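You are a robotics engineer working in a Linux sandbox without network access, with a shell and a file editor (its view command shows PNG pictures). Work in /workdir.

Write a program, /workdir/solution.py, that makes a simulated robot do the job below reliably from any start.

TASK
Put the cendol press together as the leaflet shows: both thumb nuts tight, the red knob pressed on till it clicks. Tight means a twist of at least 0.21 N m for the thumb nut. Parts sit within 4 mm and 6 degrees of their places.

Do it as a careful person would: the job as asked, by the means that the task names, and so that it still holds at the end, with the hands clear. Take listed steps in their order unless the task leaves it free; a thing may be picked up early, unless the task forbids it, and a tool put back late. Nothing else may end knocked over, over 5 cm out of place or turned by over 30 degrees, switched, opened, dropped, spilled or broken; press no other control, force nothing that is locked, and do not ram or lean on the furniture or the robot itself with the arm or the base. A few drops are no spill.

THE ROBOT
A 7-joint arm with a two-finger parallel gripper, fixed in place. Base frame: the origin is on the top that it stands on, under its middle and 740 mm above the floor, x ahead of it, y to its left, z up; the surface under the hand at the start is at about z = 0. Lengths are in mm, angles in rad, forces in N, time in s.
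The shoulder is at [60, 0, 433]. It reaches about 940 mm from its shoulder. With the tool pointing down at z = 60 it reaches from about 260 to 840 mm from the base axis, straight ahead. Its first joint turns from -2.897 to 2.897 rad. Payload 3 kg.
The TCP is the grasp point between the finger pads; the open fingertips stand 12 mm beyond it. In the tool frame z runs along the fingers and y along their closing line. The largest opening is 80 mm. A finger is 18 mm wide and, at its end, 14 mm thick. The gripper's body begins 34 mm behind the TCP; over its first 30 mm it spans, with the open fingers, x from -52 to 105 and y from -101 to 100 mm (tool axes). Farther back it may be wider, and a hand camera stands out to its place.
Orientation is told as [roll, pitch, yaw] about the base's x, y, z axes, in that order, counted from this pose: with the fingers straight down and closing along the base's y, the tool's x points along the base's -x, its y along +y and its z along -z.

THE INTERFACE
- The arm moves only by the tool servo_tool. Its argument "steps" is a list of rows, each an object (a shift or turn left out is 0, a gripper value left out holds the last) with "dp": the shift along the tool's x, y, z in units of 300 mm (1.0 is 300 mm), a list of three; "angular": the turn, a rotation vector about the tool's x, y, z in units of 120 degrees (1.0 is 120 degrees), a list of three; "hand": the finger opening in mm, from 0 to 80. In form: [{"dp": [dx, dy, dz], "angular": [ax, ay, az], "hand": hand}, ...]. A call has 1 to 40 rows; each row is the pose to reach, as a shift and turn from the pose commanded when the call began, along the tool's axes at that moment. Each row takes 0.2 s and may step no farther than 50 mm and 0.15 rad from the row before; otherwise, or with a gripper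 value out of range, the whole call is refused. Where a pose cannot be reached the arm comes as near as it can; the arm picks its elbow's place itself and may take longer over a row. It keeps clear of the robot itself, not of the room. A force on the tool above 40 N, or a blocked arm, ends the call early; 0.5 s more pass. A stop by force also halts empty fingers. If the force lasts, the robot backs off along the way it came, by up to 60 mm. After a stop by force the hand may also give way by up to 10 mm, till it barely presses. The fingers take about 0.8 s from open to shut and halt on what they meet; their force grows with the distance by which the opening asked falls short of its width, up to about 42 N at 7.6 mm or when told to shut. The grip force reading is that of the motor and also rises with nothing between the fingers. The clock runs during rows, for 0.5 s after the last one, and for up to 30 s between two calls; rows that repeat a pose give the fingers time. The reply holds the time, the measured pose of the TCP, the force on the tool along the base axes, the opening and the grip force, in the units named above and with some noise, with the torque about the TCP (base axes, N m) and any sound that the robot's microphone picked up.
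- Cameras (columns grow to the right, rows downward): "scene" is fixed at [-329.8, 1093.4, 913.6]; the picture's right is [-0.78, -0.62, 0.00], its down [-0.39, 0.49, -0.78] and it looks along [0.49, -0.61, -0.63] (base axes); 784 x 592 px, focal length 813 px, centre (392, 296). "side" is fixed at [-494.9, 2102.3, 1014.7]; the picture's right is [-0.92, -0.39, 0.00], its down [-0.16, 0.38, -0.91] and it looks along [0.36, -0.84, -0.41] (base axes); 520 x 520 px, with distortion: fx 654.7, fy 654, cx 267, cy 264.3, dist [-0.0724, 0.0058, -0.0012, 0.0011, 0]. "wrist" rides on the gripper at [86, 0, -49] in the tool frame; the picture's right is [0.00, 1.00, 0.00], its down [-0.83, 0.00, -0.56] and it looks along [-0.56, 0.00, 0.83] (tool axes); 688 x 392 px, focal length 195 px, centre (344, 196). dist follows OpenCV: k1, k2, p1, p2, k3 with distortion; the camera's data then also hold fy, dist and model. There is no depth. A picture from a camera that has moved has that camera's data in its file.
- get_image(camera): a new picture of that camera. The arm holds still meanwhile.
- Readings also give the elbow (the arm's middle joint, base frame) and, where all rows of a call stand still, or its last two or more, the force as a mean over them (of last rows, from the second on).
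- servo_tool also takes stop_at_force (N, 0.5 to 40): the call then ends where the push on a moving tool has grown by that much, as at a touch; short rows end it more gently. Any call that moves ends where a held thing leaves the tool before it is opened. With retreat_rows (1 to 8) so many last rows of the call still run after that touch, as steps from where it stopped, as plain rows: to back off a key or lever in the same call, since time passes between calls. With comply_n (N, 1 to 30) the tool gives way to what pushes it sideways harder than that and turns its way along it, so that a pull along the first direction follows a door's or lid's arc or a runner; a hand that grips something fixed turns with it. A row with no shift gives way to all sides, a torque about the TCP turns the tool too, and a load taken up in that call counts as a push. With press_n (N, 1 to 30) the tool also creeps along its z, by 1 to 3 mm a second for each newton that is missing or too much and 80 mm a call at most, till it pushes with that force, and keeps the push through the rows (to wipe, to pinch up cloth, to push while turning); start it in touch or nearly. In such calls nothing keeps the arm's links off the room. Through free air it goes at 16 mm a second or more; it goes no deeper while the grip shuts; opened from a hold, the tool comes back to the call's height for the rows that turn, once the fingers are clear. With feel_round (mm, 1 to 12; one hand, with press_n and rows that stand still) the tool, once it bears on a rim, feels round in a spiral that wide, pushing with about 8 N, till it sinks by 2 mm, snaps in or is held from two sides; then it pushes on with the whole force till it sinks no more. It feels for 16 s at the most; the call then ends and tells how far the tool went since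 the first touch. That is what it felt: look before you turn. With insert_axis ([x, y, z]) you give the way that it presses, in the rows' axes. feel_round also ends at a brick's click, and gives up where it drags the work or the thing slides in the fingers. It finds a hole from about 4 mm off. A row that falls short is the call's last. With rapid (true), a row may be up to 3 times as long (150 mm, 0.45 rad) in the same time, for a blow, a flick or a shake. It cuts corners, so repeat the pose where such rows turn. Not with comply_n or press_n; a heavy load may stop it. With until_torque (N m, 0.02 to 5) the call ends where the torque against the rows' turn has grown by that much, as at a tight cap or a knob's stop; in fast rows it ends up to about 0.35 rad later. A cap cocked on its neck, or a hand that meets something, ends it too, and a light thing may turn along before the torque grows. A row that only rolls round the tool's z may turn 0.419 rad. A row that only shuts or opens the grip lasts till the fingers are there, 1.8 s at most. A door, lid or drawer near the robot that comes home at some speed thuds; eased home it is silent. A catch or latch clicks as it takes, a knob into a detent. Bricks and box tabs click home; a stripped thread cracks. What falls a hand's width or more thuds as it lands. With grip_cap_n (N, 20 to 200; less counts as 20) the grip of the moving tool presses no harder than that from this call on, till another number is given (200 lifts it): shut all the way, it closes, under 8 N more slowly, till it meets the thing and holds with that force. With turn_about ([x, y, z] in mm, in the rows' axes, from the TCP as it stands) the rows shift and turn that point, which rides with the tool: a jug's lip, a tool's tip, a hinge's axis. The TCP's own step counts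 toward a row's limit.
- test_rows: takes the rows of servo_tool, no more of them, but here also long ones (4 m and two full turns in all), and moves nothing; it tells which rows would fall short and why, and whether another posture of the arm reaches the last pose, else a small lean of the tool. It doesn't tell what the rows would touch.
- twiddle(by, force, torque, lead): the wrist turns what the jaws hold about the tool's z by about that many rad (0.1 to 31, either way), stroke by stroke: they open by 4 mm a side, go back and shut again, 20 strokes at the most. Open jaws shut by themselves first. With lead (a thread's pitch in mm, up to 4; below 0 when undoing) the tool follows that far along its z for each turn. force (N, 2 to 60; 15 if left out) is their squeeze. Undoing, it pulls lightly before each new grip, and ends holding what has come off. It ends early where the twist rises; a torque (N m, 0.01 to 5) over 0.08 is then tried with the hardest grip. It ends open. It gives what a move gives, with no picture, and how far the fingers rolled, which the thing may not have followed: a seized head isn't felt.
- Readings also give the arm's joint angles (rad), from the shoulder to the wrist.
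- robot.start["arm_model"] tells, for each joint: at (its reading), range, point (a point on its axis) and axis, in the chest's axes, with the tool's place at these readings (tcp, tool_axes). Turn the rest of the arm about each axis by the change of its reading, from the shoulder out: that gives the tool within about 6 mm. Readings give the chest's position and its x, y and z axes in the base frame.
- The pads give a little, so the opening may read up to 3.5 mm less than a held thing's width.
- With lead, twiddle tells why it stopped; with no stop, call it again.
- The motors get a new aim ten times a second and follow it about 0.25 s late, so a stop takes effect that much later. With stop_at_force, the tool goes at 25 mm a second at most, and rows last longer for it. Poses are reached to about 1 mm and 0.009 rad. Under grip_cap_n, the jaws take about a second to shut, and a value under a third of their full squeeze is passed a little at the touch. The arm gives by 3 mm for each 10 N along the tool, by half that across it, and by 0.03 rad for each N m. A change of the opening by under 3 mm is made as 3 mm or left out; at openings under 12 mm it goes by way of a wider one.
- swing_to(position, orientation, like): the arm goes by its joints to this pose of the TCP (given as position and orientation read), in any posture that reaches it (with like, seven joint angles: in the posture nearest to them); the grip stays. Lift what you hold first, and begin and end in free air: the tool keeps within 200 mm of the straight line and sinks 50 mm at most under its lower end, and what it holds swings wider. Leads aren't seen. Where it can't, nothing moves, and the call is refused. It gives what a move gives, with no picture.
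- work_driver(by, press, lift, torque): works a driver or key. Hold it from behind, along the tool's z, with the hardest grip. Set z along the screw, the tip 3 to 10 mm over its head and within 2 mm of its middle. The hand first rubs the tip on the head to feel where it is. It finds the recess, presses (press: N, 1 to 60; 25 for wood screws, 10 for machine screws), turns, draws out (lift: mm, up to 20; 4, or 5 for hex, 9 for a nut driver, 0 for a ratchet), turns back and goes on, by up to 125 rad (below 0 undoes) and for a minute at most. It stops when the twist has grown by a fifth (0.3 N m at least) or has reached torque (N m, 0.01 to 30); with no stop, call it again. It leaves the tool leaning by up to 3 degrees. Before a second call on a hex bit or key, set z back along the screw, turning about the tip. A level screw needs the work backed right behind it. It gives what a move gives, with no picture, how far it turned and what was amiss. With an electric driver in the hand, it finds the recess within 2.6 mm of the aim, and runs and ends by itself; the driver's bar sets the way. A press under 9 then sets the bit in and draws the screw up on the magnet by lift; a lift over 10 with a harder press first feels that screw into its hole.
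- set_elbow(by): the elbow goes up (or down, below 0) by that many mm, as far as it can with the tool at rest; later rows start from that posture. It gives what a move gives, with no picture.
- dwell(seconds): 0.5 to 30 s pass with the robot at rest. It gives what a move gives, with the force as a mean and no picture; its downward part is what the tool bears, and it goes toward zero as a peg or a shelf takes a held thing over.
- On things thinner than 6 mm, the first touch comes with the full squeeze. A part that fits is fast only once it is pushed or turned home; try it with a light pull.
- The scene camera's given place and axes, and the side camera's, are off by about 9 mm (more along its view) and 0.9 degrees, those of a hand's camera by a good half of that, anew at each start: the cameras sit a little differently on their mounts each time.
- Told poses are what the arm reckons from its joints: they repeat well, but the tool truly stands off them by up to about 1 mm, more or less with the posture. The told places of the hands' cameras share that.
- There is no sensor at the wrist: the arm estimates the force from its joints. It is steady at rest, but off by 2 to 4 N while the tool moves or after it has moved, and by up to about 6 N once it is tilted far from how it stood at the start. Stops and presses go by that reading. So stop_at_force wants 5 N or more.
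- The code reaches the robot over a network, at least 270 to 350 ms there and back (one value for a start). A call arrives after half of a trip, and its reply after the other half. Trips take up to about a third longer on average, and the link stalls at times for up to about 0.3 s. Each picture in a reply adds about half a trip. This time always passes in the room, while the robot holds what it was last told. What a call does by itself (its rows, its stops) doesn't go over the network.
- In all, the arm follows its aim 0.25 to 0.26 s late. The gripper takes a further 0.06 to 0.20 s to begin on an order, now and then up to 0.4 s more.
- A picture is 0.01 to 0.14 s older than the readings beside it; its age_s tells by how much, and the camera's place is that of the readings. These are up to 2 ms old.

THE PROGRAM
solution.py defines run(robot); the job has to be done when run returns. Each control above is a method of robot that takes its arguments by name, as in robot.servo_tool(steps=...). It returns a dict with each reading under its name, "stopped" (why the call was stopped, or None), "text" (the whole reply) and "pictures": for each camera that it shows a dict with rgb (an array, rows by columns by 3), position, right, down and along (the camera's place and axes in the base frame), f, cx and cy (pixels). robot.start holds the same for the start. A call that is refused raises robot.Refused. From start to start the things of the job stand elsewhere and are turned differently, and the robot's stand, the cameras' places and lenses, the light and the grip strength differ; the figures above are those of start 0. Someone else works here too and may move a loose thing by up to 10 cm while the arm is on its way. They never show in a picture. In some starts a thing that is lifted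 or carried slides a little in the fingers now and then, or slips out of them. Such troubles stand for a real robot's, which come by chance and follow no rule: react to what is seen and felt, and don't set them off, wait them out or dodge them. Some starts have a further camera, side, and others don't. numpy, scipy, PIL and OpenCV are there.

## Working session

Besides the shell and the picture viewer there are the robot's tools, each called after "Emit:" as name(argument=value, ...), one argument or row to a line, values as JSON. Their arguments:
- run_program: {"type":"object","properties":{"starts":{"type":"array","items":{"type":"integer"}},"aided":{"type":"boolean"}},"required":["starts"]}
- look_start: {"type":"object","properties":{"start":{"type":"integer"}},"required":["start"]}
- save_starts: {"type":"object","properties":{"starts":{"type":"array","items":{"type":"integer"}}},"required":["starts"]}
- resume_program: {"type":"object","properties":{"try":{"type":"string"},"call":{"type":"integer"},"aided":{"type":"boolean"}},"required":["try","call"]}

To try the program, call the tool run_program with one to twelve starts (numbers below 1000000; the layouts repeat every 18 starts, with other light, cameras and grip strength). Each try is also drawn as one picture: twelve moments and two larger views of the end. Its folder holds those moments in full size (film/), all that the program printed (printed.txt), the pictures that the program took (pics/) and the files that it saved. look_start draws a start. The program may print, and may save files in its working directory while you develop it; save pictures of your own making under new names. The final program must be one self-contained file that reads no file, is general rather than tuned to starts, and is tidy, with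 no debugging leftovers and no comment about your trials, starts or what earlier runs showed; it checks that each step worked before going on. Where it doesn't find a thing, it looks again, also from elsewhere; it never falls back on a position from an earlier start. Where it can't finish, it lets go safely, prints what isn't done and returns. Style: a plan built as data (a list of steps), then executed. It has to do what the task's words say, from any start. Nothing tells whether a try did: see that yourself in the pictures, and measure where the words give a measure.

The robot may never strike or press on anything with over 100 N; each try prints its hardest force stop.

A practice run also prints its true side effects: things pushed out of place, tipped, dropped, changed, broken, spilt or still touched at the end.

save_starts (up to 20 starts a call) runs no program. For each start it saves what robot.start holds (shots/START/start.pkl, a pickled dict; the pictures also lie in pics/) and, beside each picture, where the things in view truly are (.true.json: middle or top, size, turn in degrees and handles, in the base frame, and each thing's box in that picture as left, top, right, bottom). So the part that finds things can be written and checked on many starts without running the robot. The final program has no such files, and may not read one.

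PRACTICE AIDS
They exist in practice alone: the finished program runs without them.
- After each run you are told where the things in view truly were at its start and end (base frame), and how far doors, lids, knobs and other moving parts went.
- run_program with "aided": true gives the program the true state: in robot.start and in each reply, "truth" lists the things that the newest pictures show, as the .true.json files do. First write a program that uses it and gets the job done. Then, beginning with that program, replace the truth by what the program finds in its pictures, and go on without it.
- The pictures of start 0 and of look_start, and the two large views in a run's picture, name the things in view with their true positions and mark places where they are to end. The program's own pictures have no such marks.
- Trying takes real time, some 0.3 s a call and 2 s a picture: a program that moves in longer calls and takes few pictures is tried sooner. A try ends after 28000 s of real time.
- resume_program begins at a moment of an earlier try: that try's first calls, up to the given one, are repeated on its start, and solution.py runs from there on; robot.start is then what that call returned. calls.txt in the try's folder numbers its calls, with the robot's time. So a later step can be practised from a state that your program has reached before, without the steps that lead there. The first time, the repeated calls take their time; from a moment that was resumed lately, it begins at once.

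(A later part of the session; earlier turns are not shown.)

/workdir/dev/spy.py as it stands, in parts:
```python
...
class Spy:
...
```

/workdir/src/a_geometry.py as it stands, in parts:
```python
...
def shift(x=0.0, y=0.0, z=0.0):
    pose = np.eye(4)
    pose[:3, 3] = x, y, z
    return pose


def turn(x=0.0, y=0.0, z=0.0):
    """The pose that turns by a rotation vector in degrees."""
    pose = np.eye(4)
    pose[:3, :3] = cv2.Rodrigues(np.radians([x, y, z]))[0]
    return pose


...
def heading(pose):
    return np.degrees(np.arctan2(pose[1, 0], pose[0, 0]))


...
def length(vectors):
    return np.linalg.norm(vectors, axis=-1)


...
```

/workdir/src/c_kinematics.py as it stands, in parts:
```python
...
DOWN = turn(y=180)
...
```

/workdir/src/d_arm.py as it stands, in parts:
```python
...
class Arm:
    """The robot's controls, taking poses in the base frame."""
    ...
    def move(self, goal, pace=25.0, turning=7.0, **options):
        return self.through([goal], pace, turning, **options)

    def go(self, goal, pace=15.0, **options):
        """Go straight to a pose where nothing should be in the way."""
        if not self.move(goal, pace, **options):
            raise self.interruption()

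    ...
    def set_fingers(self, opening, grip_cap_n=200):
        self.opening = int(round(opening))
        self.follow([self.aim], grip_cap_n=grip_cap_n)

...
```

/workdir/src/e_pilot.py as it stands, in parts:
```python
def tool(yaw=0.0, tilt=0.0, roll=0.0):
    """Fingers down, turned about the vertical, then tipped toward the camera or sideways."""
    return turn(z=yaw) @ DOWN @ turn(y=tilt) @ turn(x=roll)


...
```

Emit:
run_program(
  starts=[72,73,74,75,76,77,78,79,80,81],
)

```text
start 72: the program ran to its end; ended at 1589 s after 834 calls; force stops 0; side effects: none; picture: runs/061_start72/film.png
truly, at the start (base frame, mm): press base middle [264.0, 263.0, 89.0], turned -74.0 degrees; enamel bowl middle [345.0, 516.0, 24.0], turned 147.0 degrees; spacer middle [321.0, 117.0, 41.0], turned 26.0 degrees; spacer middle [319.0, -43.0, 41.0], turned -59.0 degrees; cradle plate middle [263.0, 10.0, 23.0], turned -90.0 degrees; yoke bar middle [190.0, 10.0, 25.0], turned -90.0 degrees; sieve cup middle [225.0, 623.0, 15.0], turned -86.0 degrees; barrel middle [384.0, 633.0, 34.0], turned -86.0 degrees; plunger middle [304.0, 628.0, 78.0], turned -86.0 degrees; barrel lid middle [228.0, 516.0, 12.0], turned -73.0 degrees; thumb nut middle [341.0, 39.0, 12.0], turned 89.0 degrees; thumb nut middle [360.0, -18.0, 12.0], turned -90.0 degrees; palm knob middle [212.0, 440.0, 20.0], turned 16.0 degrees; draining tray middle [305.0, 546.0, 7.0], turned -86.0 degrees
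truly, at the end (base frame, mm): press base middle [264.0, 263.0, 89.0], turned -74.0 degrees; enamel bowl middle [265.0, 263.0, 38.0], turned -156.0 degrees; spacer middle [285.0, 190.0, 115.0], turned 66.0 degrees; spacer middle [244.0, 337.0, 115.0], turned 23.0 degrees; cradle plate middle [264.0, 263.0, 74.0], turned 106.0 degrees; yoke bar middle [265.0, 263.0, 158.0], turned 106.0 degrees; sieve cup middle [265.0, 263.0, 82.0], turned -9.0 degrees; barrel middle [265.0, 264.0, 112.0], turned 9.0 degrees; plunger middle [264.0, 263.0, 156.0], turned -162.0 degrees; barrel lid middle [265.0, 264.0, 144.0], turned -82.0 degrees; thumb nut middle [285.0, 190.0, 172.0], turned -47.0 degrees; thumb nut middle [243.0, 336.0, 172.0], turned -132.0 degrees; palm knob middle [264.0, 263.0, 238.0], turned 52.0 degrees; cendol press leaflet middle [563.0, 278.0, 133.0], turned -91.0 degrees
The bowl is in place.
The cradle is in place.
The spacer is in place.
The spacer is in place.
The sieve is in place.
The barrel is in place.
Attempt 1 at the plunger: the plunger has slid too far in the fingers.
The plunger is in place.
The lid is in place.
The yoke is in place.
The nut withstands 0.3 N m.
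The nut is in place.
The nut withstands 0.3 N m.
The nut is in place.
The knob has clicked.
The knob is in place.
The press is assembled.

start 73: the program ran to its end; ended at 1590 s after 816 calls; force stops 0; side effects: none; picture: runs/061_start73/film.png
truly, at the start (base frame, mm): press base middle [319.0, 336.0, 89.0], turned -168.0 degrees; enamel bowl middle [360.0, 526.0, 24.0], turned -88.0 degrees; spacer middle [230.0, 199.0, 37.0], turned -31.0 degrees; spacer middle [368.0, -19.0, 41.0], turned -91.0 degrees; cradle plate middle [272.0, 58.0, 23.0], turned -91.0 degrees; yoke bar middle [199.0, 59.0, 25.0], turned -91.0 degrees; sieve cup middle [220.0, 662.0, 15.0], turned -88.0 degrees; barrel middle [380.0, 669.0, 34.0], turned -88.0 degrees; plunger middle [300.0, 666.0, 78.0], turned -88.0 degrees; barrel lid middle [223.0, 580.0, 12.0], turned -88.0 degrees; thumb nut middle [349.0, 156.0, 12.0], turned -20.0 degrees; thumb nut middle [369.0, 28.0, 12.0], turned -91.0 degrees; palm knob middle [267.0, 489.0, 20.0], turned -112.0 degrees; draining tray middle [298.0, 583.0, 7.0], turned -88.0 degrees
truly, at the end (base frame, mm): press base middle [319.0, 336.0, 89.0], turned -168.0 degrees; enamel bowl middle [318.0, 336.0, 38.0], turned 138.0 degrees; spacer middle [245.0, 319.0, 115.0], turned 2.0 degrees; spacer middle [393.0, 352.0, 115.0], turned -39.0 degrees; cradle plate middle [319.0, 336.0, 74.0], turned -168.0 degrees; yoke bar middle [319.0, 335.0, 158.0], turned -168.0 degrees; sieve cup middle [319.0, 336.0, 82.0], turned -106.0 degrees; barrel middle [320.0, 336.0, 112.0], turned -95.0 degrees; plunger middle [320.0, 336.0, 156.0], turned -74.0 degrees; barrel lid middle [320.0, 335.0, 144.0], turned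 -65.0 degrees; thumb nut middle [245.0, 320.0, 172.0], turned 61.0 degrees; thumb nut middle [393.0, 352.0, 172.0], turned -86.0 degrees; palm knob middle [320.0, 336.0, 238.0], turned -150.0 degrees; cendol press leaflet middle [563.0, 406.0, 133.0], turned -92.0 degrees; draining tray middle [298.0, 583.0, 7.0], turned -88.0 degrees
Attempt 1 at the bowl: the arm was stopped on its way.
The bowl is in place.
The cradle is in place.
The spacer is in place.
The spacer is in place.
The sieve is in place.
The barrel is in place.
The plunger is in place.
The lid is in place.
The yoke is in place.
The nut withstands 0.3 N m.
The nut is in place.
The nut withstands 0.3 N m.
The nut is in place.
The knob has clicked.
The knob is in place.
The press is assembled.

start 74: the program ran to its end; ended at 1626 s after 814 calls; force stops 0; side effects: none; picture: runs/061_start74/film.png
truly, at the start (base frame, mm): press base middle [329.0, -115.0, 89.0], turned -76.0 degrees; enamel bowl middle [528.0, 9.0, 24.0], turned -39.0 degrees; spacer middle [246.0, -271.0, 41.0], turned -137.0 degrees; spacer middle [137.0, -374.0, 41.0], turned -137.0 degrees; cradle plate middle [125.0, -252.0, 23.0], turned -137.0 degrees; yoke bar middle [75.0, -199.0, 25.0], turned -137.0 degrees; sieve cup middle [524.0, 215.0, 15.0], turned -138.0 degrees; barrel middle [631.0, 97.0, 34.0], turned -138.0 degrees; plunger middle [577.0, 156.0, 78.0], turned -138.0 degrees; barrel lid middle [463.0, 160.0, 12.0], turned -138.0 degrees; thumb nut middle [212.0, -303.0, 12.0], turned -137.0 degrees; thumb nut middle [172.0, -342.0, 12.0], turned -137.0 degrees; palm knob middle [402.0, 104.0, 20.0], turned -138.0 degrees; green napkin middle [692.0, 285.0, 15.0], its own corners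 [[657.0, 290.0, 1.0], [660.0, 330.0, 30.0], [691.0, 371.0, 3.0], [707.0, 164.0, 1.0]], 29% lying open; draining tray middle [513.0, 104.0, 7.0], turned -138.0 degrees
truly, at the end (base frame, mm): press base middle [329.0, -114.0, 89.0], turned -76.0 degrees; enamel bowl middle [330.0, -115.0, 38.0], turned -12.0 degrees; spacer middle [347.0, -188.0, 115.0], turned -132.0 degrees; spacer middle [311.0, -41.0, 115.0], turned -83.0 degrees; cradle plate middle [330.0, -114.0, 74.0], turned -76.0 degrees; yoke bar middle [329.0, -114.0, 158.0], turned -76.0 degrees; sieve cup middle [330.0, -115.0, 82.0], turned 179.0 degrees; barrel middle [329.0, -114.0, 112.0], turned -164.0 degrees; plunger middle [329.0, -114.0, 156.0], turned 164.0 degrees; barrel lid middle [330.0, -114.0, 144.0], turned -139.0 degrees; thumb nut middle [348.0, -188.0, 172.0], turned -103.0 degrees; thumb nut middle [311.0, -41.0, 172.0], turned -162.0 degrees; palm knob middle [329.0, -114.0, 238.0], turned -131.0 degrees; cendol press leaflet middle [462.0, -313.0, 133.0], turned -133.0 degrees; ribbed tray middle [140.0, -268.0, 10.0], turned -137.0 degrees
The bowl is in place.
The cradle is in place.
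The spacer is in place.
The spacer is in place.
The sieve is in place.
The barrel is in place.
The plunger is in place.
The lid is in place.
Attempt 1 at the yoke: the part slipped out of the fingers.
The yoke is in place.
The nut withstands 0.3 N m.
The nut is in place.
The nut withstands 0.3 N m.
The nut is in place.
The knob has clicked.
The knob is in place.
The press is assembled.

start 75: the program ran to its end; ended at 2086 s after 979 calls; force stops 0; side effects: none; picture: runs/061_start75/film.png
truly, at the start (base frame, mm): press base middle [309.0, 169.0, 89.0], turned -112.0 degrees; enamel bowl middle [355.0, 382.0, 24.0], turned -91.0 degrees; spacer middle [321.0, -4.0, 41.0], turned 33.0 degrees; spacer middle [339.0, -178.0, 41.0], turned 45.0 degrees; cradle plate middle [263.0, -90.0, 23.0], turned -90.0 degrees; yoke bar middle [190.0, -90.0, 25.0], turned -90.0 degrees; sieve cup middle [223.0, 527.0, 15.0], turned -91.0 degrees; barrel middle [383.0, 524.0, 34.0], turned -91.0 degrees; plunger middle [316.0, 491.0, 78.0], turned -80.0 degrees; barrel lid middle [222.0, 445.0, 12.0], turned -91.0 degrees; thumb nut middle [360.0, -62.0, 12.0], turned -90.0 degrees; thumb nut middle [360.0, -118.0, 12.0], turned -90.0 degrees; palm knob middle [210.0, 363.0, 20.0], turned 92.0 degrees; cendol press leaflet middle [553.0, 150.0, 133.0], turned -87.0 degrees; ribbed tray middle [285.0, -90.0, 10.0], turned -90.0 degrees
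truly, at the end (base frame, mm): press base middle [309.0, 169.0, 89.0], turned -112.0 degrees; enamel bowl middle [310.0, 168.0, 38.0], turned -115.0 degrees; spacer middle [281.0, 98.0, 115.0], turned 61.0 degrees; spacer middle [338.0, 239.0, 115.0], turned 104.0 degrees; cradle plate middle [310.0, 169.0, 74.0], turned 68.0 degrees; yoke bar middle [309.0, 168.0, 158.0], turned 68.0 degrees; sieve cup middle [310.0, 169.0, 82.0], turned -178.0 degrees; barrel middle [310.0, 168.0, 112.0], turned -133.0 degrees; plunger middle [310.0, 168.0, 156.0], turned -121.0 degrees; barrel lid middle [310.0, 168.0, 144.0], turned -127.0 degrees; thumb nut middle [280.0, 98.0, 172.0], turned 83.0 degrees; thumb nut middle [338.0, 239.0, 172.0], turned -170.0 degrees; palm knob middle [310.0, 168.0, 238.0], turned 89.0 degrees; cendol press leaflet middle [555.0, 150.0, 133.0], turned -87.0 degrees
The bowl is in place.
The cradle is in place.
The spacer is in place.
The spacer is in place.
The sieve is in place.
The barrel is in place.
The plunger is in place.
Attempt 1 at the lid: the part slipped out of the fingers.
Attempt 2 at the lid: the hand has no room at the lid.
Attempt 3 at the lid: the hand has no room at the lid.
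Attempt 4 at the lid: the hand has no room at the lid.
The lid is in place.
The yoke is in place.
The nut withstands 0.3 N m.
The nut is in place.
Attempt 1 at the nut: the part slipped out of the fingers.
Attempt 2 at the nut: the part slipped out of the fingers.
The nut withstands 0.3 N m.
The nut is in place.
The knob has clicked.
The knob is in place.
The press is assembled.

start 76: the program ran to its end; ended at 1499 s after 779 calls; force stops 0; side effects: none; picture: runs/061_start76/film.png
truly, at the start (base frame, mm): press base middle [263.0, 277.0, 89.0], turned -95.0 degrees; enamel bowl middle [345.0, 475.0, 24.0], turned -90.0 degrees; spacer middle [332.0, 94.0, 41.0], turned -13.0 degrees; spacer middle [336.0, -73.0, 41.0], turned -71.0 degrees; cradle plate middle [258.0, 20.0, 23.0], turned -93.0 degrees; yoke bar middle [185.0, 23.0, 25.0], turned -93.0 degrees; sieve cup middle [210.0, 617.0, 15.0], turned -90.0 degrees; barrel middle [370.0, 617.0, 34.0], turned -90.0 degrees; plunger middle [290.0, 617.0, 78.0], turned -90.0 degrees; barrel lid middle [210.0, 535.0, 12.0], turned -90.0 degrees; thumb nut middle [356.0, 43.0, 12.0], turned -93.0 degrees; thumb nut middle [331.0, -11.0, 12.0], turned 137.0 degrees; palm knob middle [231.0, 466.0, 20.0], turned 115.0 degrees; draining tray middle [285.0, 535.0, 7.0], turned -90.0 degrees; cendol press leaflet middle [547.0, 273.0, 133.0], turned -88.0 degrees
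truly, at the end (base frame, mm): press base middle [263.0, 277.0, 89.0], turned -95.0 degrees; enamel bowl middle [263.0, 277.0, 38.0], turned -125.0 degrees; spacer middle [256.0, 201.0, 115.0], turned -19.0 degrees; spacer middle [270.0, 352.0, 115.0], turned -8.0 degrees; cradle plate middle [263.0, 277.0, 74.0], turned -95.0 degrees; yoke bar middle [263.0, 277.0, 158.0], turned -95.0 degrees; sieve cup middle [263.0, 277.0, 82.0], turned -65.0 degrees; barrel middle [264.0, 277.0, 112.0], turned -15.0 degrees; plunger middle [264.0, 277.0, 156.0], turned -173.0 degrees; barrel lid middle [264.0, 277.0, 144.0], turned -161.0 degrees; thumb nut middle [256.0, 201.0, 172.0], turned -51.0 degrees; thumb nut middle [270.0, 353.0, 172.0], turned 164.0 degrees; palm knob middle [264.0, 277.0, 238.0], turned 59.0 degrees; cendol press leaflet middle [547.0, 273.0, 133.0], turned -88.0 degrees
The bowl is in place.
The cradle is in place.
The spacer is in place.
The spacer is in place.
The sieve is in place.
The barrel is in place.
The plunger is in place.
The lid is in place.
The yoke is in place.
The nut withstands 0.3 N m.
The nut is in place.
The nut withstands 0.3 N m.
The nut is in place.
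The knob has clicked.
The knob is in place.
The press is assembled.

start 77: the program ran to its end; ended at 1566 s after 759 calls; force stops 0; side effects: none; picture: runs/061_start77/film.png
truly, at the start (base frame, mm): press base middle [260.0, 256.0, 89.0], turned -87.0 degrees; enamel bowl middle [344.0, 497.0, 24.0], turned -115.0 degrees; spacer middle [360.0, 107.0, 41.0], turned -67.0 degrees; spacer middle [360.0, -65.0, 41.0], turned -90.0 degrees; cradle plate middle [263.0, 10.0, 23.0], turned -90.0 degrees; yoke bar middle [190.0, 10.0, 25.0], turned -90.0 degrees; sieve cup middle [239.0, 620.0, 15.0], turned -95.0 degrees; barrel middle [399.0, 606.0, 34.0], turned -95.0 degrees; plunger middle [319.0, 613.0, 78.0], turned -95.0 degrees; barrel lid middle [225.0, 525.0, 12.0], turned 26.0 degrees; thumb nut middle [360.0, 38.0, 12.0], turned -90.0 degrees; thumb nut middle [341.0, -15.0, 12.0], turned 36.0 degrees; palm knob middle [221.0, 429.0, 20.0], turned -137.0 degrees; draining tray middle [307.0, 532.0, 7.0], turned -95.0 degrees
truly, at the end (base frame, mm): press base middle [260.0, 256.0, 89.0], turned -87.0 degrees; enamel bowl middle [260.0, 256.0, 38.0], turned -51.0 degrees; spacer middle [264.0, 180.0, 115.0], turned -74.0 degrees; spacer middle [256.0, 332.0, 115.0], turned -37.0 degrees; cradle plate middle [260.0, 256.0, 74.0], turned -87.0 degrees; yoke bar middle [260.0, 256.0, 158.0], turned 93.0 degrees; sieve cup middle [260.0, 257.0, 82.0], turned -112.0 degrees; barrel middle [260.0, 257.0, 112.0], turned -62.0 degrees; plunger middle [260.0, 257.0, 156.0], turned 180.0 degrees; barrel lid middle [260.0, 257.0, 144.0], turned 63.0 degrees; thumb nut middle [264.0, 180.0, 172.0], turned -86.0 degrees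; thumb nut middle [341.0, -15.0, 12.0], turned 36.0 degrees; palm knob middle [221.0, 429.0, 20.0], turned -137.0 degrees; ribbed tray middle [285.0, 10.0, 10.0], turned -90.0 degrees; cendol press leaflet middle [567.0, 321.0, 133.0], turned -90.0 degrees
The bowl is in place.
The cradle is in place.
The spacer is in place.
The spacer is in place.
The sieve is in place.
The barrel is in place.
The plunger is in place.
The lid is in place.
The yoke is in place.
Attempt 1 at the nut: the nut does not come tight.
Attempt 2 at the nut: the arm was stopped on its way.
Attempt 3 at the nut: the arm was stopped on its way.
Attempt 4 at the nut: the part slipped out of the fingers.
Attempt 5 at the nut: the part slipped out of the fingers.
Stopping: the nut could not be fitted. Not fitted: nut, nut, knob.

start 78: the program ran to its end; ended at 1411 s after 759 calls; force stops 0; side effects: none; picture: runs/061_start78/film.png
truly, at the start (base frame, mm): press base middle [337.0, -97.0, 89.0], turned -7.0 degrees; enamel bowl middle [554.0, 32.0, 24.0], turned 55.0 degrees; spacer middle [226.0, -239.0, 41.0], turned 147.0 degrees; spacer middle [114.0, -369.0, 41.0], turned 103.0 degrees; cradle plate middle [122.0, -250.0, 23.0], turned -135.0 degrees; yoke bar middle [71.0, -198.0, 25.0], turned -135.0 degrees; sieve cup middle [514.0, 217.0, 15.0], turned -135.0 degrees; barrel middle [627.0, 104.0, 34.0], turned -135.0 degrees; plunger middle [571.0, 160.0, 78.0], turned -135.0 degrees; barrel lid middle [456.0, 159.0, 12.0], turned -135.0 degrees; thumb nut middle [211.0, -298.0, 12.0], turned -135.0 degrees; thumb nut middle [148.0, -332.0, 12.0], turned -141.0 degrees; palm knob middle [398.0, 101.0, 20.0], turned -135.0 degrees; cendol press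 leaflet middle [513.0, -263.0, 133.0], turned -136.0 degrees; ribbed tray middle [138.0, -265.0, 10.0], turned -135.0 degrees
truly, at the end (base frame, mm): press base middle [337.0, -97.0, 89.0], turned -7.0 degrees; enamel bowl middle [336.0, -98.0, 38.0], turned 9.0 degrees; spacer middle [412.0, -106.0, 115.0], turned -156.0 degrees; spacer middle [262.0, -88.0, 115.0], turned 156.0 degrees; cradle plate middle [337.0, -98.0, 74.0], turned -7.0 degrees; yoke bar middle [337.0, -97.0, 158.0], turned -7.0 degrees; sieve cup middle [337.0, -98.0, 82.0], turned -171.0 degrees; barrel middle [337.0, -97.0, 112.0], turned -171.0 degrees; plunger middle [337.0, -97.0, 156.0], turned -170.0 degrees; barrel lid middle [337.0, -97.0, 144.0], turned -122.0 degrees; thumb nut middle [412.0, -106.0, 172.0], turned -104.0 degrees; thumb nut middle [261.0, -88.0, 172.0], turned 169.0 degrees; palm knob middle [337.0, -97.0, 238.0], turned -162.0 degrees; cendol press leaflet middle [513.0, -263.0, 133.0], turned -136.0 degrees
The bowl is in place.
The cradle is in place.
The spacer is in place.
The spacer is in place.
The sieve is in place.
The barrel is in place.
The plunger is in place.
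The lid is in place.
The yoke is in place.
The nut withstands 0.3 N m.
The nut is in place.
The nut withstands 0.3 N m.
The nut is in place.
The knob has clicked.
The knob is in place.
The press is assembled.

start 79: the program ran to its end; ended at 1615 s after 810 calls; force stops 0; side effects: none; picture: runs/061_start79/film.png
truly, at the start (base frame, mm): press base middle [437.0, -8.0, 89.0], turned -52.0 degrees; enamel bowl middle [555.0, 100.0, 24.0], turned -95.0 degrees; spacer middle [234.0, -216.0, 41.0], turned 158.0 degrees; spacer middle [271.0, -73.0, 37.0], turned 112.0 degrees; cradle plate middle [193.0, -179.0, 23.0], turned -135.0 degrees; yoke bar middle [141.0, -127.0, 25.0], turned -135.0 degrees; sieve cup middle [601.0, 286.0, 15.0], turned -141.0 degrees; barrel middle [700.0, 161.0, 34.0], turned -141.0 degrees; plunger middle [636.0, 208.0, 78.0], turned 4.0 degrees; barrel lid middle [536.0, 235.0, 12.0], turned -141.0 degrees; thumb nut middle [281.0, -228.0, 12.0], turned -135.0 degrees; thumb nut middle [242.0, -267.0, 12.0], turned -135.0 degrees; palm knob middle [438.0, 178.0, 20.0], turned 70.0 degrees; draining tray middle [583.0, 176.0, 7.0], turned -141.0 degrees
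truly, at the end (base frame, mm): press base middle [437.0, -8.0, 89.0], turned -52.0 degrees; enamel bowl middle [436.0, -7.0, 38.0], turned -141.0 degrees; spacer middle [390.0, 51.0, 115.0], turned -127.0 degrees; spacer middle [484.0, -68.0, 115.0], turned 130.0 degrees; cradle plate middle [437.0, -8.0, 74.0], turned 128.0 degrees; yoke bar middle [437.0, -8.0, 158.0], turned -52.0 degrees; sieve cup middle [438.0, -8.0, 82.0], turned -134.0 degrees; barrel middle [437.0, -8.0, 112.0], turned -174.0 degrees; plunger middle [437.0, -8.0, 156.0], turned -70.0 degrees; barrel lid middle [437.0, -8.0, 144.0], turned -154.0 degrees; thumb nut middle [484.0, -68.0, 172.0], turned -144.0 degrees; thumb nut middle [390.0, 51.0, 172.0], turned -149.0 degrees; palm knob middle [437.0, -8.0, 238.0], turned 47.0 degrees; cendol press leaflet middle [530.0, -251.0, 133.0], turned -136.0 degrees; draining tray middle [583.0, 176.0, 7.0], turned -141.0 degrees
The bowl is in place.
The cradle is in place.
The spacer is in place.
The spacer is in place.
The sieve is in place.
The barrel is in place.
The plunger is in place.
The lid is in place.
The yoke is in place.
The nut withstands 0.3 N m.
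The nut is in place.
The nut withstands 0.3 N m.
The nut is in place.
The knob has clicked.
The knob is in place.
The press is assembled.

start 80: the program ran to its end; ended at 1645 s after 849 calls; force stops 0; side effects: none; picture: runs/061_start80/film.png
truly, at the start (base frame, mm): press base middle [289.0, 264.0, 89.0], turned -88.0 degrees; enamel bowl middle [356.0, 492.0, 24.0], turned -88.0 degrees; spacer middle [328.0, 111.0, 41.0], turned -34.0 degrees; spacer middle [362.0, -58.0, 41.0], turned -87.0 degrees; cradle plate middle [261.0, 11.0, 23.0], turned -87.0 degrees; yoke bar middle [188.0, 7.0, 25.0], turned -87.0 degrees; sieve cup middle [217.0, 630.0, 15.0], turned -88.0 degrees; barrel middle [377.0, 635.0, 34.0], turned -88.0 degrees; plunger middle [297.0, 632.0, 78.0], turned -88.0 degrees; barrel lid middle [241.0, 547.0, 12.0], turned -82.0 degrees; thumb nut middle [356.0, 44.0, 12.0], turned -87.0 degrees; thumb nut middle [359.0, -12.0, 12.0], turned -87.0 degrees; palm knob middle [258.0, 457.0, 20.0], turned -160.0 degrees; draining tray middle [295.0, 550.0, 7.0], turned -88.0 degrees
truly, at the end (base frame, mm): press base middle [289.0, 264.0, 89.0], turned -87.0 degrees; enamel bowl middle [290.0, 263.0, 38.0], turned -128.0 degrees; spacer middle [293.0, 188.0, 115.0], turned -1.0 degrees; spacer middle [285.0, 340.0, 115.0], turned 27.0 degrees; cradle plate middle [290.0, 264.0, 74.0], turned -87.0 degrees; yoke bar middle [289.0, 265.0, 158.0], turned -87.0 degrees; sieve cup middle [290.0, 265.0, 82.0], turned -106.0 degrees; barrel middle [289.0, 265.0, 112.0], turned -176.0 degrees; plunger middle [289.0, 264.0, 156.0], turned -176.0 degrees; barrel lid middle [289.0, 265.0, 144.0], turned -151.0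 degrees; thumb nut middle [293.0, 188.0, 172.0], turned -148.0 degrees; thumb nut middle [285.0, 340.0, 172.0], turned -179.0 degrees; palm knob middle [289.0, 264.0, 238.0], turned 162.0 degrees; cendol press leaflet middle [545.0, 252.0, 133.0], turned -90.0 degrees
The bowl is in place.
The cradle is in place.
The spacer is in place.
The spacer is in place.
Attempt 1 at the sieve: the sieve has slid too far in the fingers.
The sieve is in place.
The barrel is in place.
The plunger is in place.
The lid is in place.
The yoke is in place.
The nut withstands 0.3 N m.
The nut is in place.
The nut withstands 0.3 N m.
The nut is in place.
The knob has clicked.
The knob is in place.
The press is assembled.

start 81: the program ran to its end; ended at 1922 s after 916 calls; force stops 0; side effects: none; picture: runs/061_start81/film.png
truly, at the start (base frame, mm): press base middle [317.0, 180.0, 89.0], turned 178.0 degrees; enamel bowl middle [362.0, 344.0, 24.0], turned 64.0 degrees; spacer middle [325.0, 33.0, 41.0], turned -28.0 degrees; spacer middle [322.0, -135.0, 41.0], turned -134.0 degrees; cradle plate middle [259.0, -63.0, 23.0], turned -88.0 degrees; yoke bar middle [186.0, -66.0, 25.0], turned -88.0 degrees; sieve cup middle [237.0, 519.0, 15.0], turned -94.0 degrees; barrel middle [397.0, 508.0, 34.0], turned -94.0 degrees; plunger middle [317.0, 513.0, 78.0], turned -94.0 degrees; barrel lid middle [240.0, 424.0, 12.0], turned 158.0 degrees; thumb nut middle [355.0, -32.0, 12.0], turned -88.0 degrees; thumb nut middle [357.0, -88.0, 12.0], turned -88.0 degrees; palm knob middle [227.0, 355.0, 20.0], turned -94.0 degrees; draining tray middle [307.0, 432.0, 7.0], turned -94.0 degrees; cendol press leaflet middle [559.0, 101.0, 133.0], turned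 -90.0 degrees
truly, at the end (base frame, mm): press base middle [317.0, 180.0, 89.0], turned 178.0 degrees; enamel bowl middle [316.0, 181.0, 38.0], turned 3.0 degrees; spacer middle [241.0, 183.0, 115.0], turned 23.0 degrees; spacer middle [393.0, 177.0, 115.0], turned -88.0 degrees; cradle plate middle [317.0, 180.0, 74.0], turned -2.0 degrees; yoke bar middle [317.0, 180.0, 158.0], turned -2.0 degrees; sieve cup middle [317.0, 181.0, 82.0], turned -66.0 degrees; barrel middle [317.0, 180.0, 112.0], turned -76.0 degrees; plunger middle [317.0, 180.0, 156.0], turned 104.0 degrees; barrel lid middle [317.0, 180.0, 144.0], turned 137.0 degrees; thumb nut middle [241.0, 183.0, 172.0], turned -118.0 degrees; thumb nut middle [393.0, 177.0, 172.0], turned -13.0 degrees; palm knob middle [317.0, 180.0, 238.0], turned -156.0 degrees; cendol press leaflet middle [559.0, 101.0, 133.0], turned -90.0 degrees; ribbed tray middle [281.0, -62.0, 10.0], turned -88.0 degrees
The bowl is in place.
The cradle is in place.
The spacer is in place.
The spacer is in place.
The sieve is in place.
The barrel is in place.
The plunger is in place.
The lid is in place.
The yoke is in place.
The nut withstands 0.3 N m.
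The nut is in place.
The nut withstands 0.3 N m.
The nut is in place.
The knob has clicked.
The knob is in place.
The press is assembled.
```

```bash
cd /workdir && cp solution.py dev/safe_061.py; ls runs/061_start77; wc -l runs/061_start77/calls.txt; sed -n '560,575p' runs/061_start77/calls.txt | cut -c1-250; cat dev/spy.py dev/tail.py dev/exp.sh dev/res.py
```

```text
calls.txt
film
film.png
pics
printed.txt
solution.py
757 runs/061_start77/calls.txt
560 1071.6 s servo_tool
561 1073.7 s servo_tool
562 1075.3 s servo_tool
563 1076.6 s servo_tool
564 1078.0 s servo_tool
565 1083.6 s servo_tool
566 1085.3 s servo_tool
567 1087.9 s servo_tool
568 1089.3 s servo_tool
569 1095.0 s servo_tool
570 1096.7 s servo_tool
571 1099.4 s servo_tool
572 1100.8 s servo_tool
573 1106.4 s servo_tool
574 1107.7 s servo_tool
575 1110.3 s servo_tool

# ---- development wrapper
import pickle as _pk, time as _time
np.set_printoptions(precision=2,suppress=True,linewidth=200)
NAMES={'press base':'base','enamel bowl':'bowl','cradle plate':'cradle','yoke bar':'yoke','sieve cup':'sieve','barrel lid':'lid','thumb nut':'nut','palm knob':'knob','cendol press leaflet':'leaflet','draining tray':'blue tray'}
class Spy:
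    STD=('t','position','orientation','ft_force','moment','width','grasp_force','joint angles','elbow','chest position','chest axes','stopped','text','pictures','truth','arm_model',"joints allow a turn about the tool's z of",'stops so far','taken')
    def __init__(s,r):
        s.r=r; s.start=r.start; s.Refused=r.Refused; s.n=0; s.np=0; s.last=r.start; s.truth=r.start.get('truth'); s.log=open('log.txt','w',buffering=1); s.tag=''; s.extra={}
        import builtins
        def pr(*a,**k): builtins.print(*a,**k); builtins.print('>>',*a,file=s.log)
        globals()['print']=pr; globals()['SPY']=s
    def note(s,*a):
        import builtins; builtins.print('##',*a,file=s.log)
    def __getattr__(s,name):
        def call(**k):
            try: rep=getattr(s.r,name)(**k)
            except s.r.Refused as e:
                s.log.write(f'REFUSED {name} {e} {np.round(k.get("like",0),2)} {np.round(k.get("position",0))}\n'); raise
            s.n+=1
            kk={a:b for a,b in k.items() if a not in('steps','position','orientation','like')}
            if name=='get_image':
                s.truth=rep.get('truth')
                pc=rep['pictures'][k['camera']]
                _pk.dump(dict(pc,rgb=cv2.imencode('.png',pc['rgb'])[1],reading={a:b for a,b in s.last.items() if a!='pictures'},truth=s.truth,**s.extra),open(f'{s.n:03d}_{s.tag}.pkl','wb'))
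                s.log.write(f'{s.n} picture {s.tag}\n')
            elif 'position' in rep:
                s.last=rep
                ex={a:b for a,b in rep.items() if a not in s.STD and not a.startswith('stopped')}
                s.log.write(f"{s.n} t{rep['t']} {name[:5]}{len(k.get('steps',[])) or ''} {kk or ''} p{rep['position']} o{rep['orientation']} F{rep['ft_force']} M{rep['moment']} w{rep['width']}/{rep['grasp_force']} q{np.round(rep['joint angles'],2).tolist()} {(rep['stopped'] or '')[:60].replace('the force on the tool changed by as much as','force')} {ex or ''}\n".replace(', ',','))
            else: s.log.write(f"{s.n} {name} {rep['text']}\n")
            return rep
        return call
def true_things(truth):
    return [Thing(NAMES.get(t['name'],t['name']),shift(t['centre'][0],t['centre'][1],t['foot_top_z'][0])@turn(z=t['yaw'])) for t in truth or [] if NAMES.get(t['name'],t['name']) in SOLIDS]

def NOTE(*a):
    if 'SPY' in globals(): SPY.note(*a)
def ERR(kind,pose):
    T=true_things(SPY.truth) if 'SPY' in globals() else []
    if kind=='post': T=[Thing('post',t.pose@shift(x)) for t in T if t.kind=='base' for x in(-POST,POST)]
    T=[t for t in T if t.kind==kind]
    if not T: return None
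    t=min(T,key=lambda t:apart(t.pose,pose))
    return np.r_[(pose-t.pose)[:3,3],[wrap(heading(pose)-heading(t.pose),PERIODS[kind])] if kind in PERIODS else []].round(1)
_run=run
def run(robot):
    import sys,traceback
    spy=Spy(robot); look=Eyes.look; build=Fitter.build; cur={'k':'survey','old':[]}
    def look2(self):
        f=sys._getframe(1)
        while f.f_code.co_name.startswith('<'): f=f.f_back
        a=self.arm; spy.tag=cur['k']+'_'+f.f_code.co_name
        spy.extra=dict(mount=self.mount,told=self.told_mount,grey=getattr(self,'grey',None),hold=a.hold,held=a.things.index(a.held) if a.held else None,things=[(t.kind,t.pose,t.seat) for t in a.things])
        v=look(self)
        for t in spy.truth or []:
            k=NAMES.get(t['name'],t['name']); c=np.array(t['centre']); same=[o for o in cur['old'] if o[0]==k]
            if len(same)<(2 if k in('nut','spacer') else 1) and all(length(o[1]-c)>5 for o in same): cur['old'].append([k,c]); continue
            o=min(same,key=lambda o:length(o[1]-c))
            if length(o[1]-c)>3:
                if k!=cur['k'] or not a.held: spy.note('MOVED',k,o[1],c,'tilt',t['tilt'])
                if len(same)>1: o=[q for q in same if not any(length(q[1]-u['centre'])<3 for u in spy.truth if u is not t)]; o=min(o or same,key=lambda o:length(o[1]-c))
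                o[1]=c
        return v
    def build2(self,step):
        cur['k']=step.kind; spy.note('STEP',step.kind,step.x,'cpu',round(_time.process_time())); return build(self,step)
    Eyes.look=look2; Fitter.build=build2
    import builtins
    globals()['print']=lambda *a:(builtins.print('>>',*a,file=spy.log),'is in place' in str(a[0]) or 'withstands' in str(a[0]) or 'has clicked' in str(a[0]) or 'test slip' in str(a[0]) or builtins.print(*a))
    try: _run(spy)
    except Exception: print(traceback.format_exc()[-700:])
#!/bin/bash
# exp.sh : stdin is the experiment's run()
cd /workdir; cat src/[a-z]_*.py dev/spy.py - > solution.py; python3 -m py_compile solution.py && wc -l solution.py
# res.py RUN CALL STEPINDEX [free] : builds a solution that goes on from a saved state
import sys,glob,pickle,os,base64
run,call,idx=sys.argv[1],int(sys.argv[2]),int(sys.argv[3])
fs=[f for f in glob.glob(f'/workdir/runs/{run}/*.pkl') if int(os.path.basename(f).split('_')[0])<=call]
p=pickle.load(open(max(fs,key=lambda f:int(os.path.basename(f).split('_')[0])),'rb'))
st={k:p[k] for k in('mount','told','grey','hold','held','things')}
src=''.join(open(f).read() for f in sorted(glob.glob('/workdir/src/[a-z]_*.py')))+open('/workdir/dev/spy.py').read()
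src+=f'''
import base64
_st=_pk.loads(base64.b64decode({base64.b64encode(pickle.dumps(st))!r}))
def _init(self,arm): self.arm=arm; self.told_mount=_st['told']; self.mount=_st['mount']; self.grey=_st['grey']
Eyes.__init__=_init
def _survey(self):
    a=self.arm; a.things=[Thing(*t) for t in _st['things']]; a.hold=_st['hold']; a.held=None if _st['held'] is None else a.things[_st['held']]
    if a.held: a.opening=HANDLING[a.held.kind].gripping
    self.base=next(t for t in a.things if t.kind=='base')
    for s in _done:
        seat=shift(s.x,0,s.z)
        t=min((t for t in a.things if t.kind==s.kind),key=lambda t:length((t.pose-self.base.pose@seat)[:3,3]))
        if t.seat is None: t.seat=seat; t.pose=self.base.pose@seat
Scout.survey=_survey
_grip=Fitter.grip
def _grip2(self,part,step):
    a=self.arm
    if a.held: self.taken=Way(0,[],0,HANDLING[part.kind].width); self.pinched=inverse(a.hold)[:3,3]; self.way_out=[at_height(a.aim,max(a.aim[2,3],190))]
    else: _grip(self,part,step)
Fitter.grip=_grip2
_done=PLAN[:{idx}]; del PLAN[:{idx}]; del PLAN[{sys.argv[4] if sys.argv[4:] else 99}:]
'''+open('/workdir/dev/tail.py').read()
open('/workdir/solution.py','w').write(src)
```

```bash
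cd /workdir && awk '{d=$2-p;p=$2; if($1>=490) printf "%s:%.1f%s ", $1,d,($4=="servo_tool"?"":substr($4,1,3))}' runs/061_start77/calls.txt; echo; ls runs/061_start77/pics | grep png | tail -40 | tr '\n' ' '; ls runs/061_start77/film; grep -h "until_torque" runs/059_start59/log.txt | sed -n '14,30p' | cut -c1-220
```

```text
490:1.2 491:2.6 492:1.5 493:4.4 494:1.6 495:2.6 496:1.5 497:4.4 498:1.3 499:2.6 500:1.4 501:4.5 502:1.2 503:2.7 504:1.2 505:5.6 506:2.0 507:2.6 508:1.3 509:4.4 510:1.2 511:2.7 512:1.2 513:4.4 514:1.3 515:2.7 516:1.4 517:4.4 518:1.2 519:2.7 520:1.3 521:4.4 522:1.2 523:2.6 524:1.2 525:4.4 526:1.5 527:2.6 528:1.3 529:4.4 530:1.7 531:2.6 532:1.2 533:4.4 534:1.3 535:2.6 536:1.4 537:4.4 538:1.7 539:2.6 540:1.2 541:4.4 542:1.2 543:2.7 544:1.2 545:4.4 546:1.3 547:2.6 548:1.5 549:6.0 550:1.2 551:2.8 552:1.4 553:5.3 554:1.7 555:2.6 556:1.4 557:5.7 558:1.2 559:2.6 560:1.2 561:2.1 562:1.6 563:1.3 564:1.4 565:5.6 566:1.7 567:2.6 568:1.4 569:5.7 570:1.7 571:2.7 572:1.4 573:5.6 574:1.3 575:2.6 576:1.4 577:5.7 578:1.2 579:2.6 580:1.3 581:5.6 582:1.3 583:2.6 584:1.5 585:1.2 586:1.2 587:1.1 588:1.2 589:5.6 590:1.3 591:2.6 592:1.5 593:2.2 594:1.2 595:1.2 596:1.5 597:5.6 598:1.6 599:2.7 600:1.4 601:5.6 602:1.7 603:2.6 604:1.3 605:4.8 606:1.7 607:2.6 608:1.5 609:6.0 610:1.6 611:2.8 612:1.4 613:5.6 614:1.7 615:2.6 616:1.2 617:5.8 618:1.2 619:2.4 620:1.2 621:5.6 622:1.2 623:2.6 624:1.3 625:4.4 626:1.3 627:2.6 628:1.4 629:4.9 630:1.2 631:2.6 632:1.4 633:1.2 634:1.2 635:1.1 636:1.3 637:4.8 638:1.3 639:2.6 640:1.4 641:1.2 642:1.4 643:1.0 644:1.5 645:6.4 646:1.3 647:2.6 648:1.4 649:5.3 650:1.2 651:2.7 652:1.3 653:6.0 654:1.2 655:2.7 656:1.2 657:6.1 658:1.2 659:2.6 660:1.5 661:4.4 662:1.2 663:2.7 664:1.2 665:2.3 666:1.7 667:1.4 668:1.3 669:6.0 670:1.3 671:2.6 672:1.5 673:1.1 674:1.3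 675:1.1 676:1.4 677:5.6 678:1.3 679:2.6 680:1.4 681:5.3 682:1.3 683:2.6 684:1.5 685:6.0 686:1.6 687:2.7 688:1.2 689:2.6 690:1.2 691:1.6 692:1.4 693:4.8 694:1.5 695:2.6 696:1.4 697:3.9 698:1.5 699:1.8 700:1.5 701:6.0 702:1.4 703:2.7 704:1.3 705:6.0 706:1.3 707:1.9 708:1.0 709:2.3swi 710:2.7swi 711:2.8swi 712:0.3get 713:2.8swi 714:0.3get 715:2.7swi 716:0.3get 717:32.1swi 718:1.6 719:1.0 720:0.3get 721:1.7 722:0.3get 723:3.4 724:1.8 725:0.3get 726:2.1 727:0.3get 728:1.6 729:1.0 730:1.4 731:1.0 732:2.9 733:2.4 734:2.4swi 735:0.3get 736:2.7swi 737:0.4get 738:2.7swi 739:0.3get 740:32.9swi 741:1.5 742:1.0 743:0.3get 744:1.8 745:0.3get 746:3.3 747:1.8 748:0.3get 749:1.7 750:0.3get 751:1.6 752:1.0 753:1.6 754:2.9 755:2.4 756:1.0 757:2.1 
414_wrist.png 419_wrist.png 425_wrist.png 429_wrist.png 436_wrist.png 438_wrist.png 442_wrist.png 444_wrist.png 448_wrist.png 454_wrist.png 456_wrist.png 465_wrist.png 475_wrist.png 477_wrist.png 480_wrist.png 486_wrist.png 488_wrist.png 493_wrist.png 495_wrist.png 499_wrist.png 501_wrist.png 505_wrist.png 515_wrist.png 517_wrist.png 521_wrist.png 524_wrist.png 774_wrist.png 776_wrist.png 778_wrist.png 783_wrist.png 785_wrist.png 788_wrist.png 790_wrist.png 798_wrist.png 800_wrist.png 802_wrist.png 806_wrist.png 808_wrist.png 811_wrist.png 813_wrist.png 00_0s.png
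01_51s.png
02_89s.png
03_166s.png
04_246s.png
05_384s.png
06_528s.png
07_769s.png
08_901s.png
09_1117s.png
10_1312s.png
11_1566s.png
647 t1258.0 servo18 {'until_torque': 0.7} p[263.7,180.6,183.6] o[0.001,-0.003,0.667] F[-1.7,0.0,0.1] M[0.01,0.0,0.11] w29.3/21.4 q[1.78,0.51,-1.3,2.72,-2.02,-0.55,1.95]  
651 t1267.9 servo18 {'until_torque': 0.7} p[263.8,180.7,183.1] o[0.004,0.0,0.663] F[-0.3,-1.7,2.9] M[0.14,0.06,-0.05] w29.4/21.3 q[1.78,0.51,-1.29,2.72,-2.03,-0.55,1.96]  
655 t1277.8 servo18 {'until_torque': 0.7} p[264.0,180.7,182.6] o[0.002,0.002,0.662] F[2.5,-2.0,4.3] M[0.14,0.24,-0.06] w28.3/21.4 q[1.78,0.52,-1.29,2.72,-2.02,-0.56,1.96]  
659 t1288.5 servo18 {'until_torque': 0.7} p[264.4,180.7,182.1] o[0.0,-0.004,0.668] F[0.6,-0.4,-0.3] M[0.02,0.11,-0.02] w29.3/21.1 q[1.77,0.51,-1.28,2.72,-2.02,-0.55,1.95]  
663 t1299.6 servo18 {'until_torque': 0.7} p[264.2,180.6,181.9] o[0.0,0.003,0.668] F[0.4,0.6,0.9] M[-0.26,0.03,0.02] w29.4/21.3 q[1.77,0.52,-1.28,2.72,-2.03,-0.56,1.96]  
667 t1311.3 servo18 {'until_torque': 0.7} p[264.8,181.0,182.4] o[0.0,0.0,0.665] F[0.7,-1.8,2.6] M[0.0,0.11,-0.26] w28.9/20.9 q[1.78,0.52,-1.29,2.72,-2.02,-0.56,1.96]  
671 t1321.4 servo18 {'until_torque': 0.7} p[264.4,180.7,182.0] o[0.002,-0.002,0.667] F[-0.8,0.6,1.4] M[-0.14,0.0,-0.18] w28.9/20.4 q[1.78,0.52,-1.29,2.72,-2.01,-0.56,1.94]  
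675 t1332.5 servo18 {'until_torque': 0.7} p[264.6,180.8,181.9] o[0.002,0.0,0.674] F[0.0,0.5,-1.3] M[-0.17,-0.04,0.31] w29.2/36.9 q[1.78,0.52,-1.29,2.72,-2.01,-0.56,1.94]  
679 t1339.0 servo18 {'until_torque': 0.3} p[264.1,180.4,181.3] o[-0.002,-0.002,2.746] F[0.7,0.5,1.1] M[-0.02,0.15,-0.01] w29.2/37.0 q[1.37,0.29,-0.8,2.62,-2.55,-0.38,0.42] stopped in row 2: the torque grew by the amount 
683 t1348.5 servo18 {'until_torque': 0.7} p[264.3,181.0,181.5] o[0.002,-0.004,0.677] F[0.1,-0.3,0.2] M[0.1,-0.03,0.2] w29.3/36.6 q[1.79,0.54,-1.31,2.73,-1.98,-0.58,1.9]  
687 t1356.2 servo18 {'until_torque': 0.3} p[264.0,180.6,181.1] o[0.0,0.0,2.278] F[0.5,0.1,5.8] M[-0.3,0.09,0.13] w28.2/37.0 q[1.48,0.32,-0.95,2.64,-2.42,-0.4,0.75] stopped in row 6: the torque grew by the amount asked; t
691 t1366.4 servo18 {'until_torque': 0.7} p[264.4,180.7,181.6] o[0.001,0.0,0.676] F[0.5,1.5,0.2] M[-0.33,-0.01,0.3] w29.3/37.6 q[1.79,0.55,-1.3,2.73,-1.99,-0.58,1.91]  
695 t1373.1 servo18 {'until_torque': 0.3} p[264.0,180.5,180.8] o[-0.002,-0.002,2.745] F[0.7,1.9,0.2] M[-0.22,0.12,-0.08] w29.0/37.0 q[1.39,0.3,-0.83,2.62,-2.52,-0.38,0.39] stopped in row 2: the torque grew by the amount 
740 t1449.1 servo18 {'until_torque': 0.7} p[255.7,332.2,188.6] o[0.0,-0.004,0.578] F[-0.4,0.2,0.7] M[-0.09,-0.01,-0.02] w28.8/21.5 q[0.9,0.09,0.13,2.77,-0.04,0.28,0.49]  
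744 t1459.8 servo18 {'until_torque': 0.7} p[255.6,332.3,187.9] o[0.002,0.004,0.576] F[1.7,1.1,0.9] M[-0.03,0.11,-0.02] w29.3/21.6 q[0.92,0.09,0.12,2.77,-0.03,0.29,0.48]  
748 t1471.4 servo18 {'until_torque': 0.7} p[255.5,332.4,188.0] o[0.003,-0.002,0.578] F[2.1,0.0,-0.6] M[-0.03,0.22,0.06] w29.2/20.6 q[0.98,0.09,0.05,2.77,-0.01,0.28,0.47]  
752 t1482.8 servo18 {'until_torque': 0.7} p[255.7,332.4,187.2] o[0.003,0.0,0.581] F[0.1,0.5,-0.2] M[0.0,-0.08,-0.06] w29.2/20.6 q[0.91,0.09,0.12,2.77,-0.03,0.28,0.48]  
```

```bash
cd /workdir && awk '{d=$2-p;p=$2; if($1>=462&&$1<492) printf "%s:%.1f%s ", $1,d,($4=="servo_tool"?"":substr($4,1,3))}' runs/061_start77/calls.txt; echo; sed -n '/^671 /,/^682 /p' runs/059_start59/log.txt | cut -c1-200; cat dev/overturn.py; for r in runs/059* runs/060*; do grep -h "grip_cap_n': 36" $r/log.txt | tail -1 | grep -o ' w[0-9./]*' | tr '\n' ' ';  grep -h "grip_cap_n': 200" $r/log.txt | grep -o ' w3[89][0-9./]*' | tail -1; done | tr '\n' ';'
```

```text
462:1.6 463:0.4get 464:2.0 465:0.4get 466:1.5 467:1.5 468:1.0 469:0.3get 470:1.2 471:2.8 472:0.4get 473:1.2 474:1.3 475:2.1 476:1.2 477:5.2 478:1.9 479:2.7 480:1.2 481:4.5 482:1.6 483:2.7 484:1.4 485:4.5 486:1.2 487:2.6 488:1.5 489:4.4 490:1.2 491:2.6 
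671 t1321.4 servo18 {'until_torque': 0.7} p[264.4,180.7,182.0] o[0.002,-0.002,0.667] F[-0.8,0.6,1.4] M[-0.14,0.0,-0.18] w28.9/20.4 q[1.78,0.52,-1.29,2.72,-2.01,-0.56,1.94]  
672 t1322.7 servo1 {'grip_cap_n': 200} p[264.4,180.6,181.9] o[0.002,-0.002,0.665] F[-0.9,0.6,1.2] M[-0.18,-0.03,-0.08] w40.9/0.0 q[1.78,0.52,-1.29,2.72,-2.01,-0.56,1.94]  {'mean force': [-0.82,0.51,1.
673 t1325.5 servo9  p[264.1,180.8,181.6] o[-0.002,0.0,2.77] F[1.9,0.1,-0.1] M[-0.04,0.17,-0.09] w40.9/0.1 q[1.36,0.29,-0.79,2.62,-2.56,-0.38,0.41]  
674 t1326.9 servo1 {'grip_cap_n': 36} p[264.2,180.5,181.6] o[-0.002,0.0,2.764] F[1.9,0.7,0.1] M[-0.24,0.24,0.14] w29.3/37.6 q[1.36,0.29,-0.8,2.62,-2.56,-0.38,0.42]  {'mean force': [1.58,-0.04,0.37]}
675 t1332.5 servo18 {'until_torque': 0.7} p[264.6,180.8,181.9] o[0.002,0.0,0.674] F[0.0,0.5,-1.3] M[-0.17,-0.04,0.31] w29.2/36.9 q[1.78,0.52,-1.29,2.72,-2.01,-0.56,1.94]  
676 t1333.8 servo1 {'grip_cap_n': 200} p[264.5,180.8,181.9] o[0.002,0.002,0.671] F[-0.2,0.5,-1.5] M[-0.17,0.04,0.04] w41.2/0.0 q[1.78,0.52,-1.29,2.72,-2.01,-0.56,1.94]  {'mean force': [-0.34,0.57,-1.4
677 t1336.4 servo9  p[264.1,181.0,181.6] o[-0.003,-0.002,2.763] F[0.9,-1.0,0.7] M[0.12,0.15,0.05] w41.2/0.0 q[1.36,0.29,-0.8,2.62,-2.55,-0.38,0.41]  
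678 t1337.8 servo1 {'grip_cap_n': 36} p[263.8,180.6,181.3] o[-0.003,-0.002,2.759] F[-0.3,-3.6,1.1] M[0.17,0.07,-0.13] w29.2/37.0 q[1.36,0.29,-0.8,2.62,-2.55,-0.38,0.41]  {'mean force': [0.69,-1.77,1.2
679 t1339.0 servo18 {'until_torque': 0.3} p[264.1,180.4,181.3] o[-0.002,-0.002,2.746] F[0.7,0.5,1.1] M[-0.02,0.15,-0.01] w29.2/37.0 q[1.37,0.29,-0.8,2.62,-2.55,-0.38,0.42] stopped in row 2: the torque
680 t1340.2 servo1 {'grip_cap_n': 200} p[264.0,180.5,181.2] o[0.0,-0.001,2.749] F[0.7,0.1,1.0] M[-0.02,0.06,0.04] w41.0/0.0 q[1.37,0.29,-0.8,2.62,-2.55,-0.38,0.42]  {'mean force': [0.78,0.04,1.18]}
681 t1341.2 servo1  p[263.9,180.5,181.1] o[0.0,-0.002,2.763] F[0.7,0.0,1.1] M[-0.03,0.14,0.04] w41.0/0.0 q[1.36,0.29,-0.8,2.62,-2.55,-0.38,0.41]  
682 t1342.4 servo1 {'grip_cap_n': 36} p[264.0,180.5,181.1] o[0.0,-0.002,2.765] F[1.3,1.6,0.9] M[-0.21,0.3,0.31] w29.0/37.3 q[1.36,0.29,-0.8,2.62,-2.55,-0.38,0.41]  {'mean force': [0.69,0.05,1.49]}
import re,glob,sys,pickle,os,numpy as np
for f in sorted(sum((glob.glob(f'/workdir/runs/{p}*/log.txt') for p in sys.argv[1:]),[])):
    d=os.path.dirname(f); L=[l for l in open(f) if l[0].isdigit()]
    idx=[i for i,l in enumerate(L) if 'until_torque' in l]
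    groups=np.split(idx,np.flatnonzero(np.diff(idx)>15)+1) if idx else []
    for g in groups:
        pos=np.array(eval(re.search(r' p(\[[^\]]*\])',L[g[0]])[1]))
        def nut(i,step):
            while 'picture' not in L[i]: i+=step
            p=pickle.load(open(glob.glob(f'{d}/{int(L[i].split()[0]):03d}_*.pkl')[0],'rb'))
            return min((t for t in p['truth'] if 'nut' in t['name']),key=lambda t:np.linalg.norm(t['centre']-pos))
        try: a,b=nut(g[0],-1),nut(g[-1],1)
        except Exception: continue
        oy=lambda l:float(re.search(r' o\[[^\]]*,([-\d.]+)\]',l)[1])
        full=[i for i in g if 'stopped' not in L[i]]
        free=np.array([oy(L[i]) for i in full[3:13]])
        print(d.split('/')[-1].ljust(12),'z0',a['centre'][2],'turned',(a['yaw']-b['yaw']+180)%360-180,'grip',max(float(re.search(r' w\S+/(\S+)',L[i])[1]) for i in g),'lag sd',(free.std()/.03).round(2),[round((oy(L[i])-free.mean())/.03,2) for i in full if "0.3}" not in L[i]])
 w28.9/33.0  w38.6/43.0; w29.2/34.7  w38.7/40.7; w29.0/28.3  w38.9/27.8; w29.4/31.2  w38.8/31.2; w28.9/34.9  w38.9/34.6; w29.0/37.3  w38.8/36.9; w28.1/34.0  w38.6/44.3; w29.1/24.1  w39.0/24.0; w29.2/33.9  w38.8/43.8; w28.9/27.0  w39.0/27.1; w29.0/32.9  w38.9/33.3; w29.2/33.1  w38.9/42.1; w29.2/33.1  w38.8/42.4; w29.4/28.9  w38.8/28.3; w28.7/34.3  w38.9/33.1; w29.3/28.8  w38.8/29.2; w28.5/36.1  w38.9/36.0; w28.9/31.1  w38.9/30.7;
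```

```bash
cd /workdir && dev/exp.sh <<'E'
def run(robot):
    spy=Spy(robot); arm=Arm(spy); arm.opening=0
    start=shift(*arm.pose[:3,3])@tool(heading(arm.pose@DOWN))
    def nut():
        r=spy.get_image(camera='wrist'); t=min((t for t in r['truth'] if 'nut' in t['name']),key=lambda t:length(t['centre']-start[:3,3]))
        return t['centre'],t['yaw']
    print(robot.start['width'],robot.start['grasp_force'],nut())
    arm.set_fingers(41)
    for i,(tq,cap) in enumerate([(0.7,36),(0.3,36),(0.7,36),(0.3,36),(0.3,36),(0.25,36),(0.25,36),(0.22,36),(0.3,200),(0.3,200)]):
        arm.go(start,turning=14); arm.set_fingers(0,cap)
        m0=spy.dwell(seconds=1)
        arm.move(start@turn(z=120 if tq>0.5 else 60),until_torque=tq); s=arm.stopped[:18]; r=spy.last
        m=spy.dwell(seconds=1)
        arm.set_fingers(41)
        m2=spy.dwell(seconds=1)
        print(tq,cap,s,r['grasp_force'],'Mz',m0['moment'][2],r['moment'][2],m['moment'][2],m2['moment'][2],'yaw',m0['orientation'][2],m['orientation'][2],m2['orientation'][2],nut())
    print(m['text'])
E
```

```text
2100 solution.py
```

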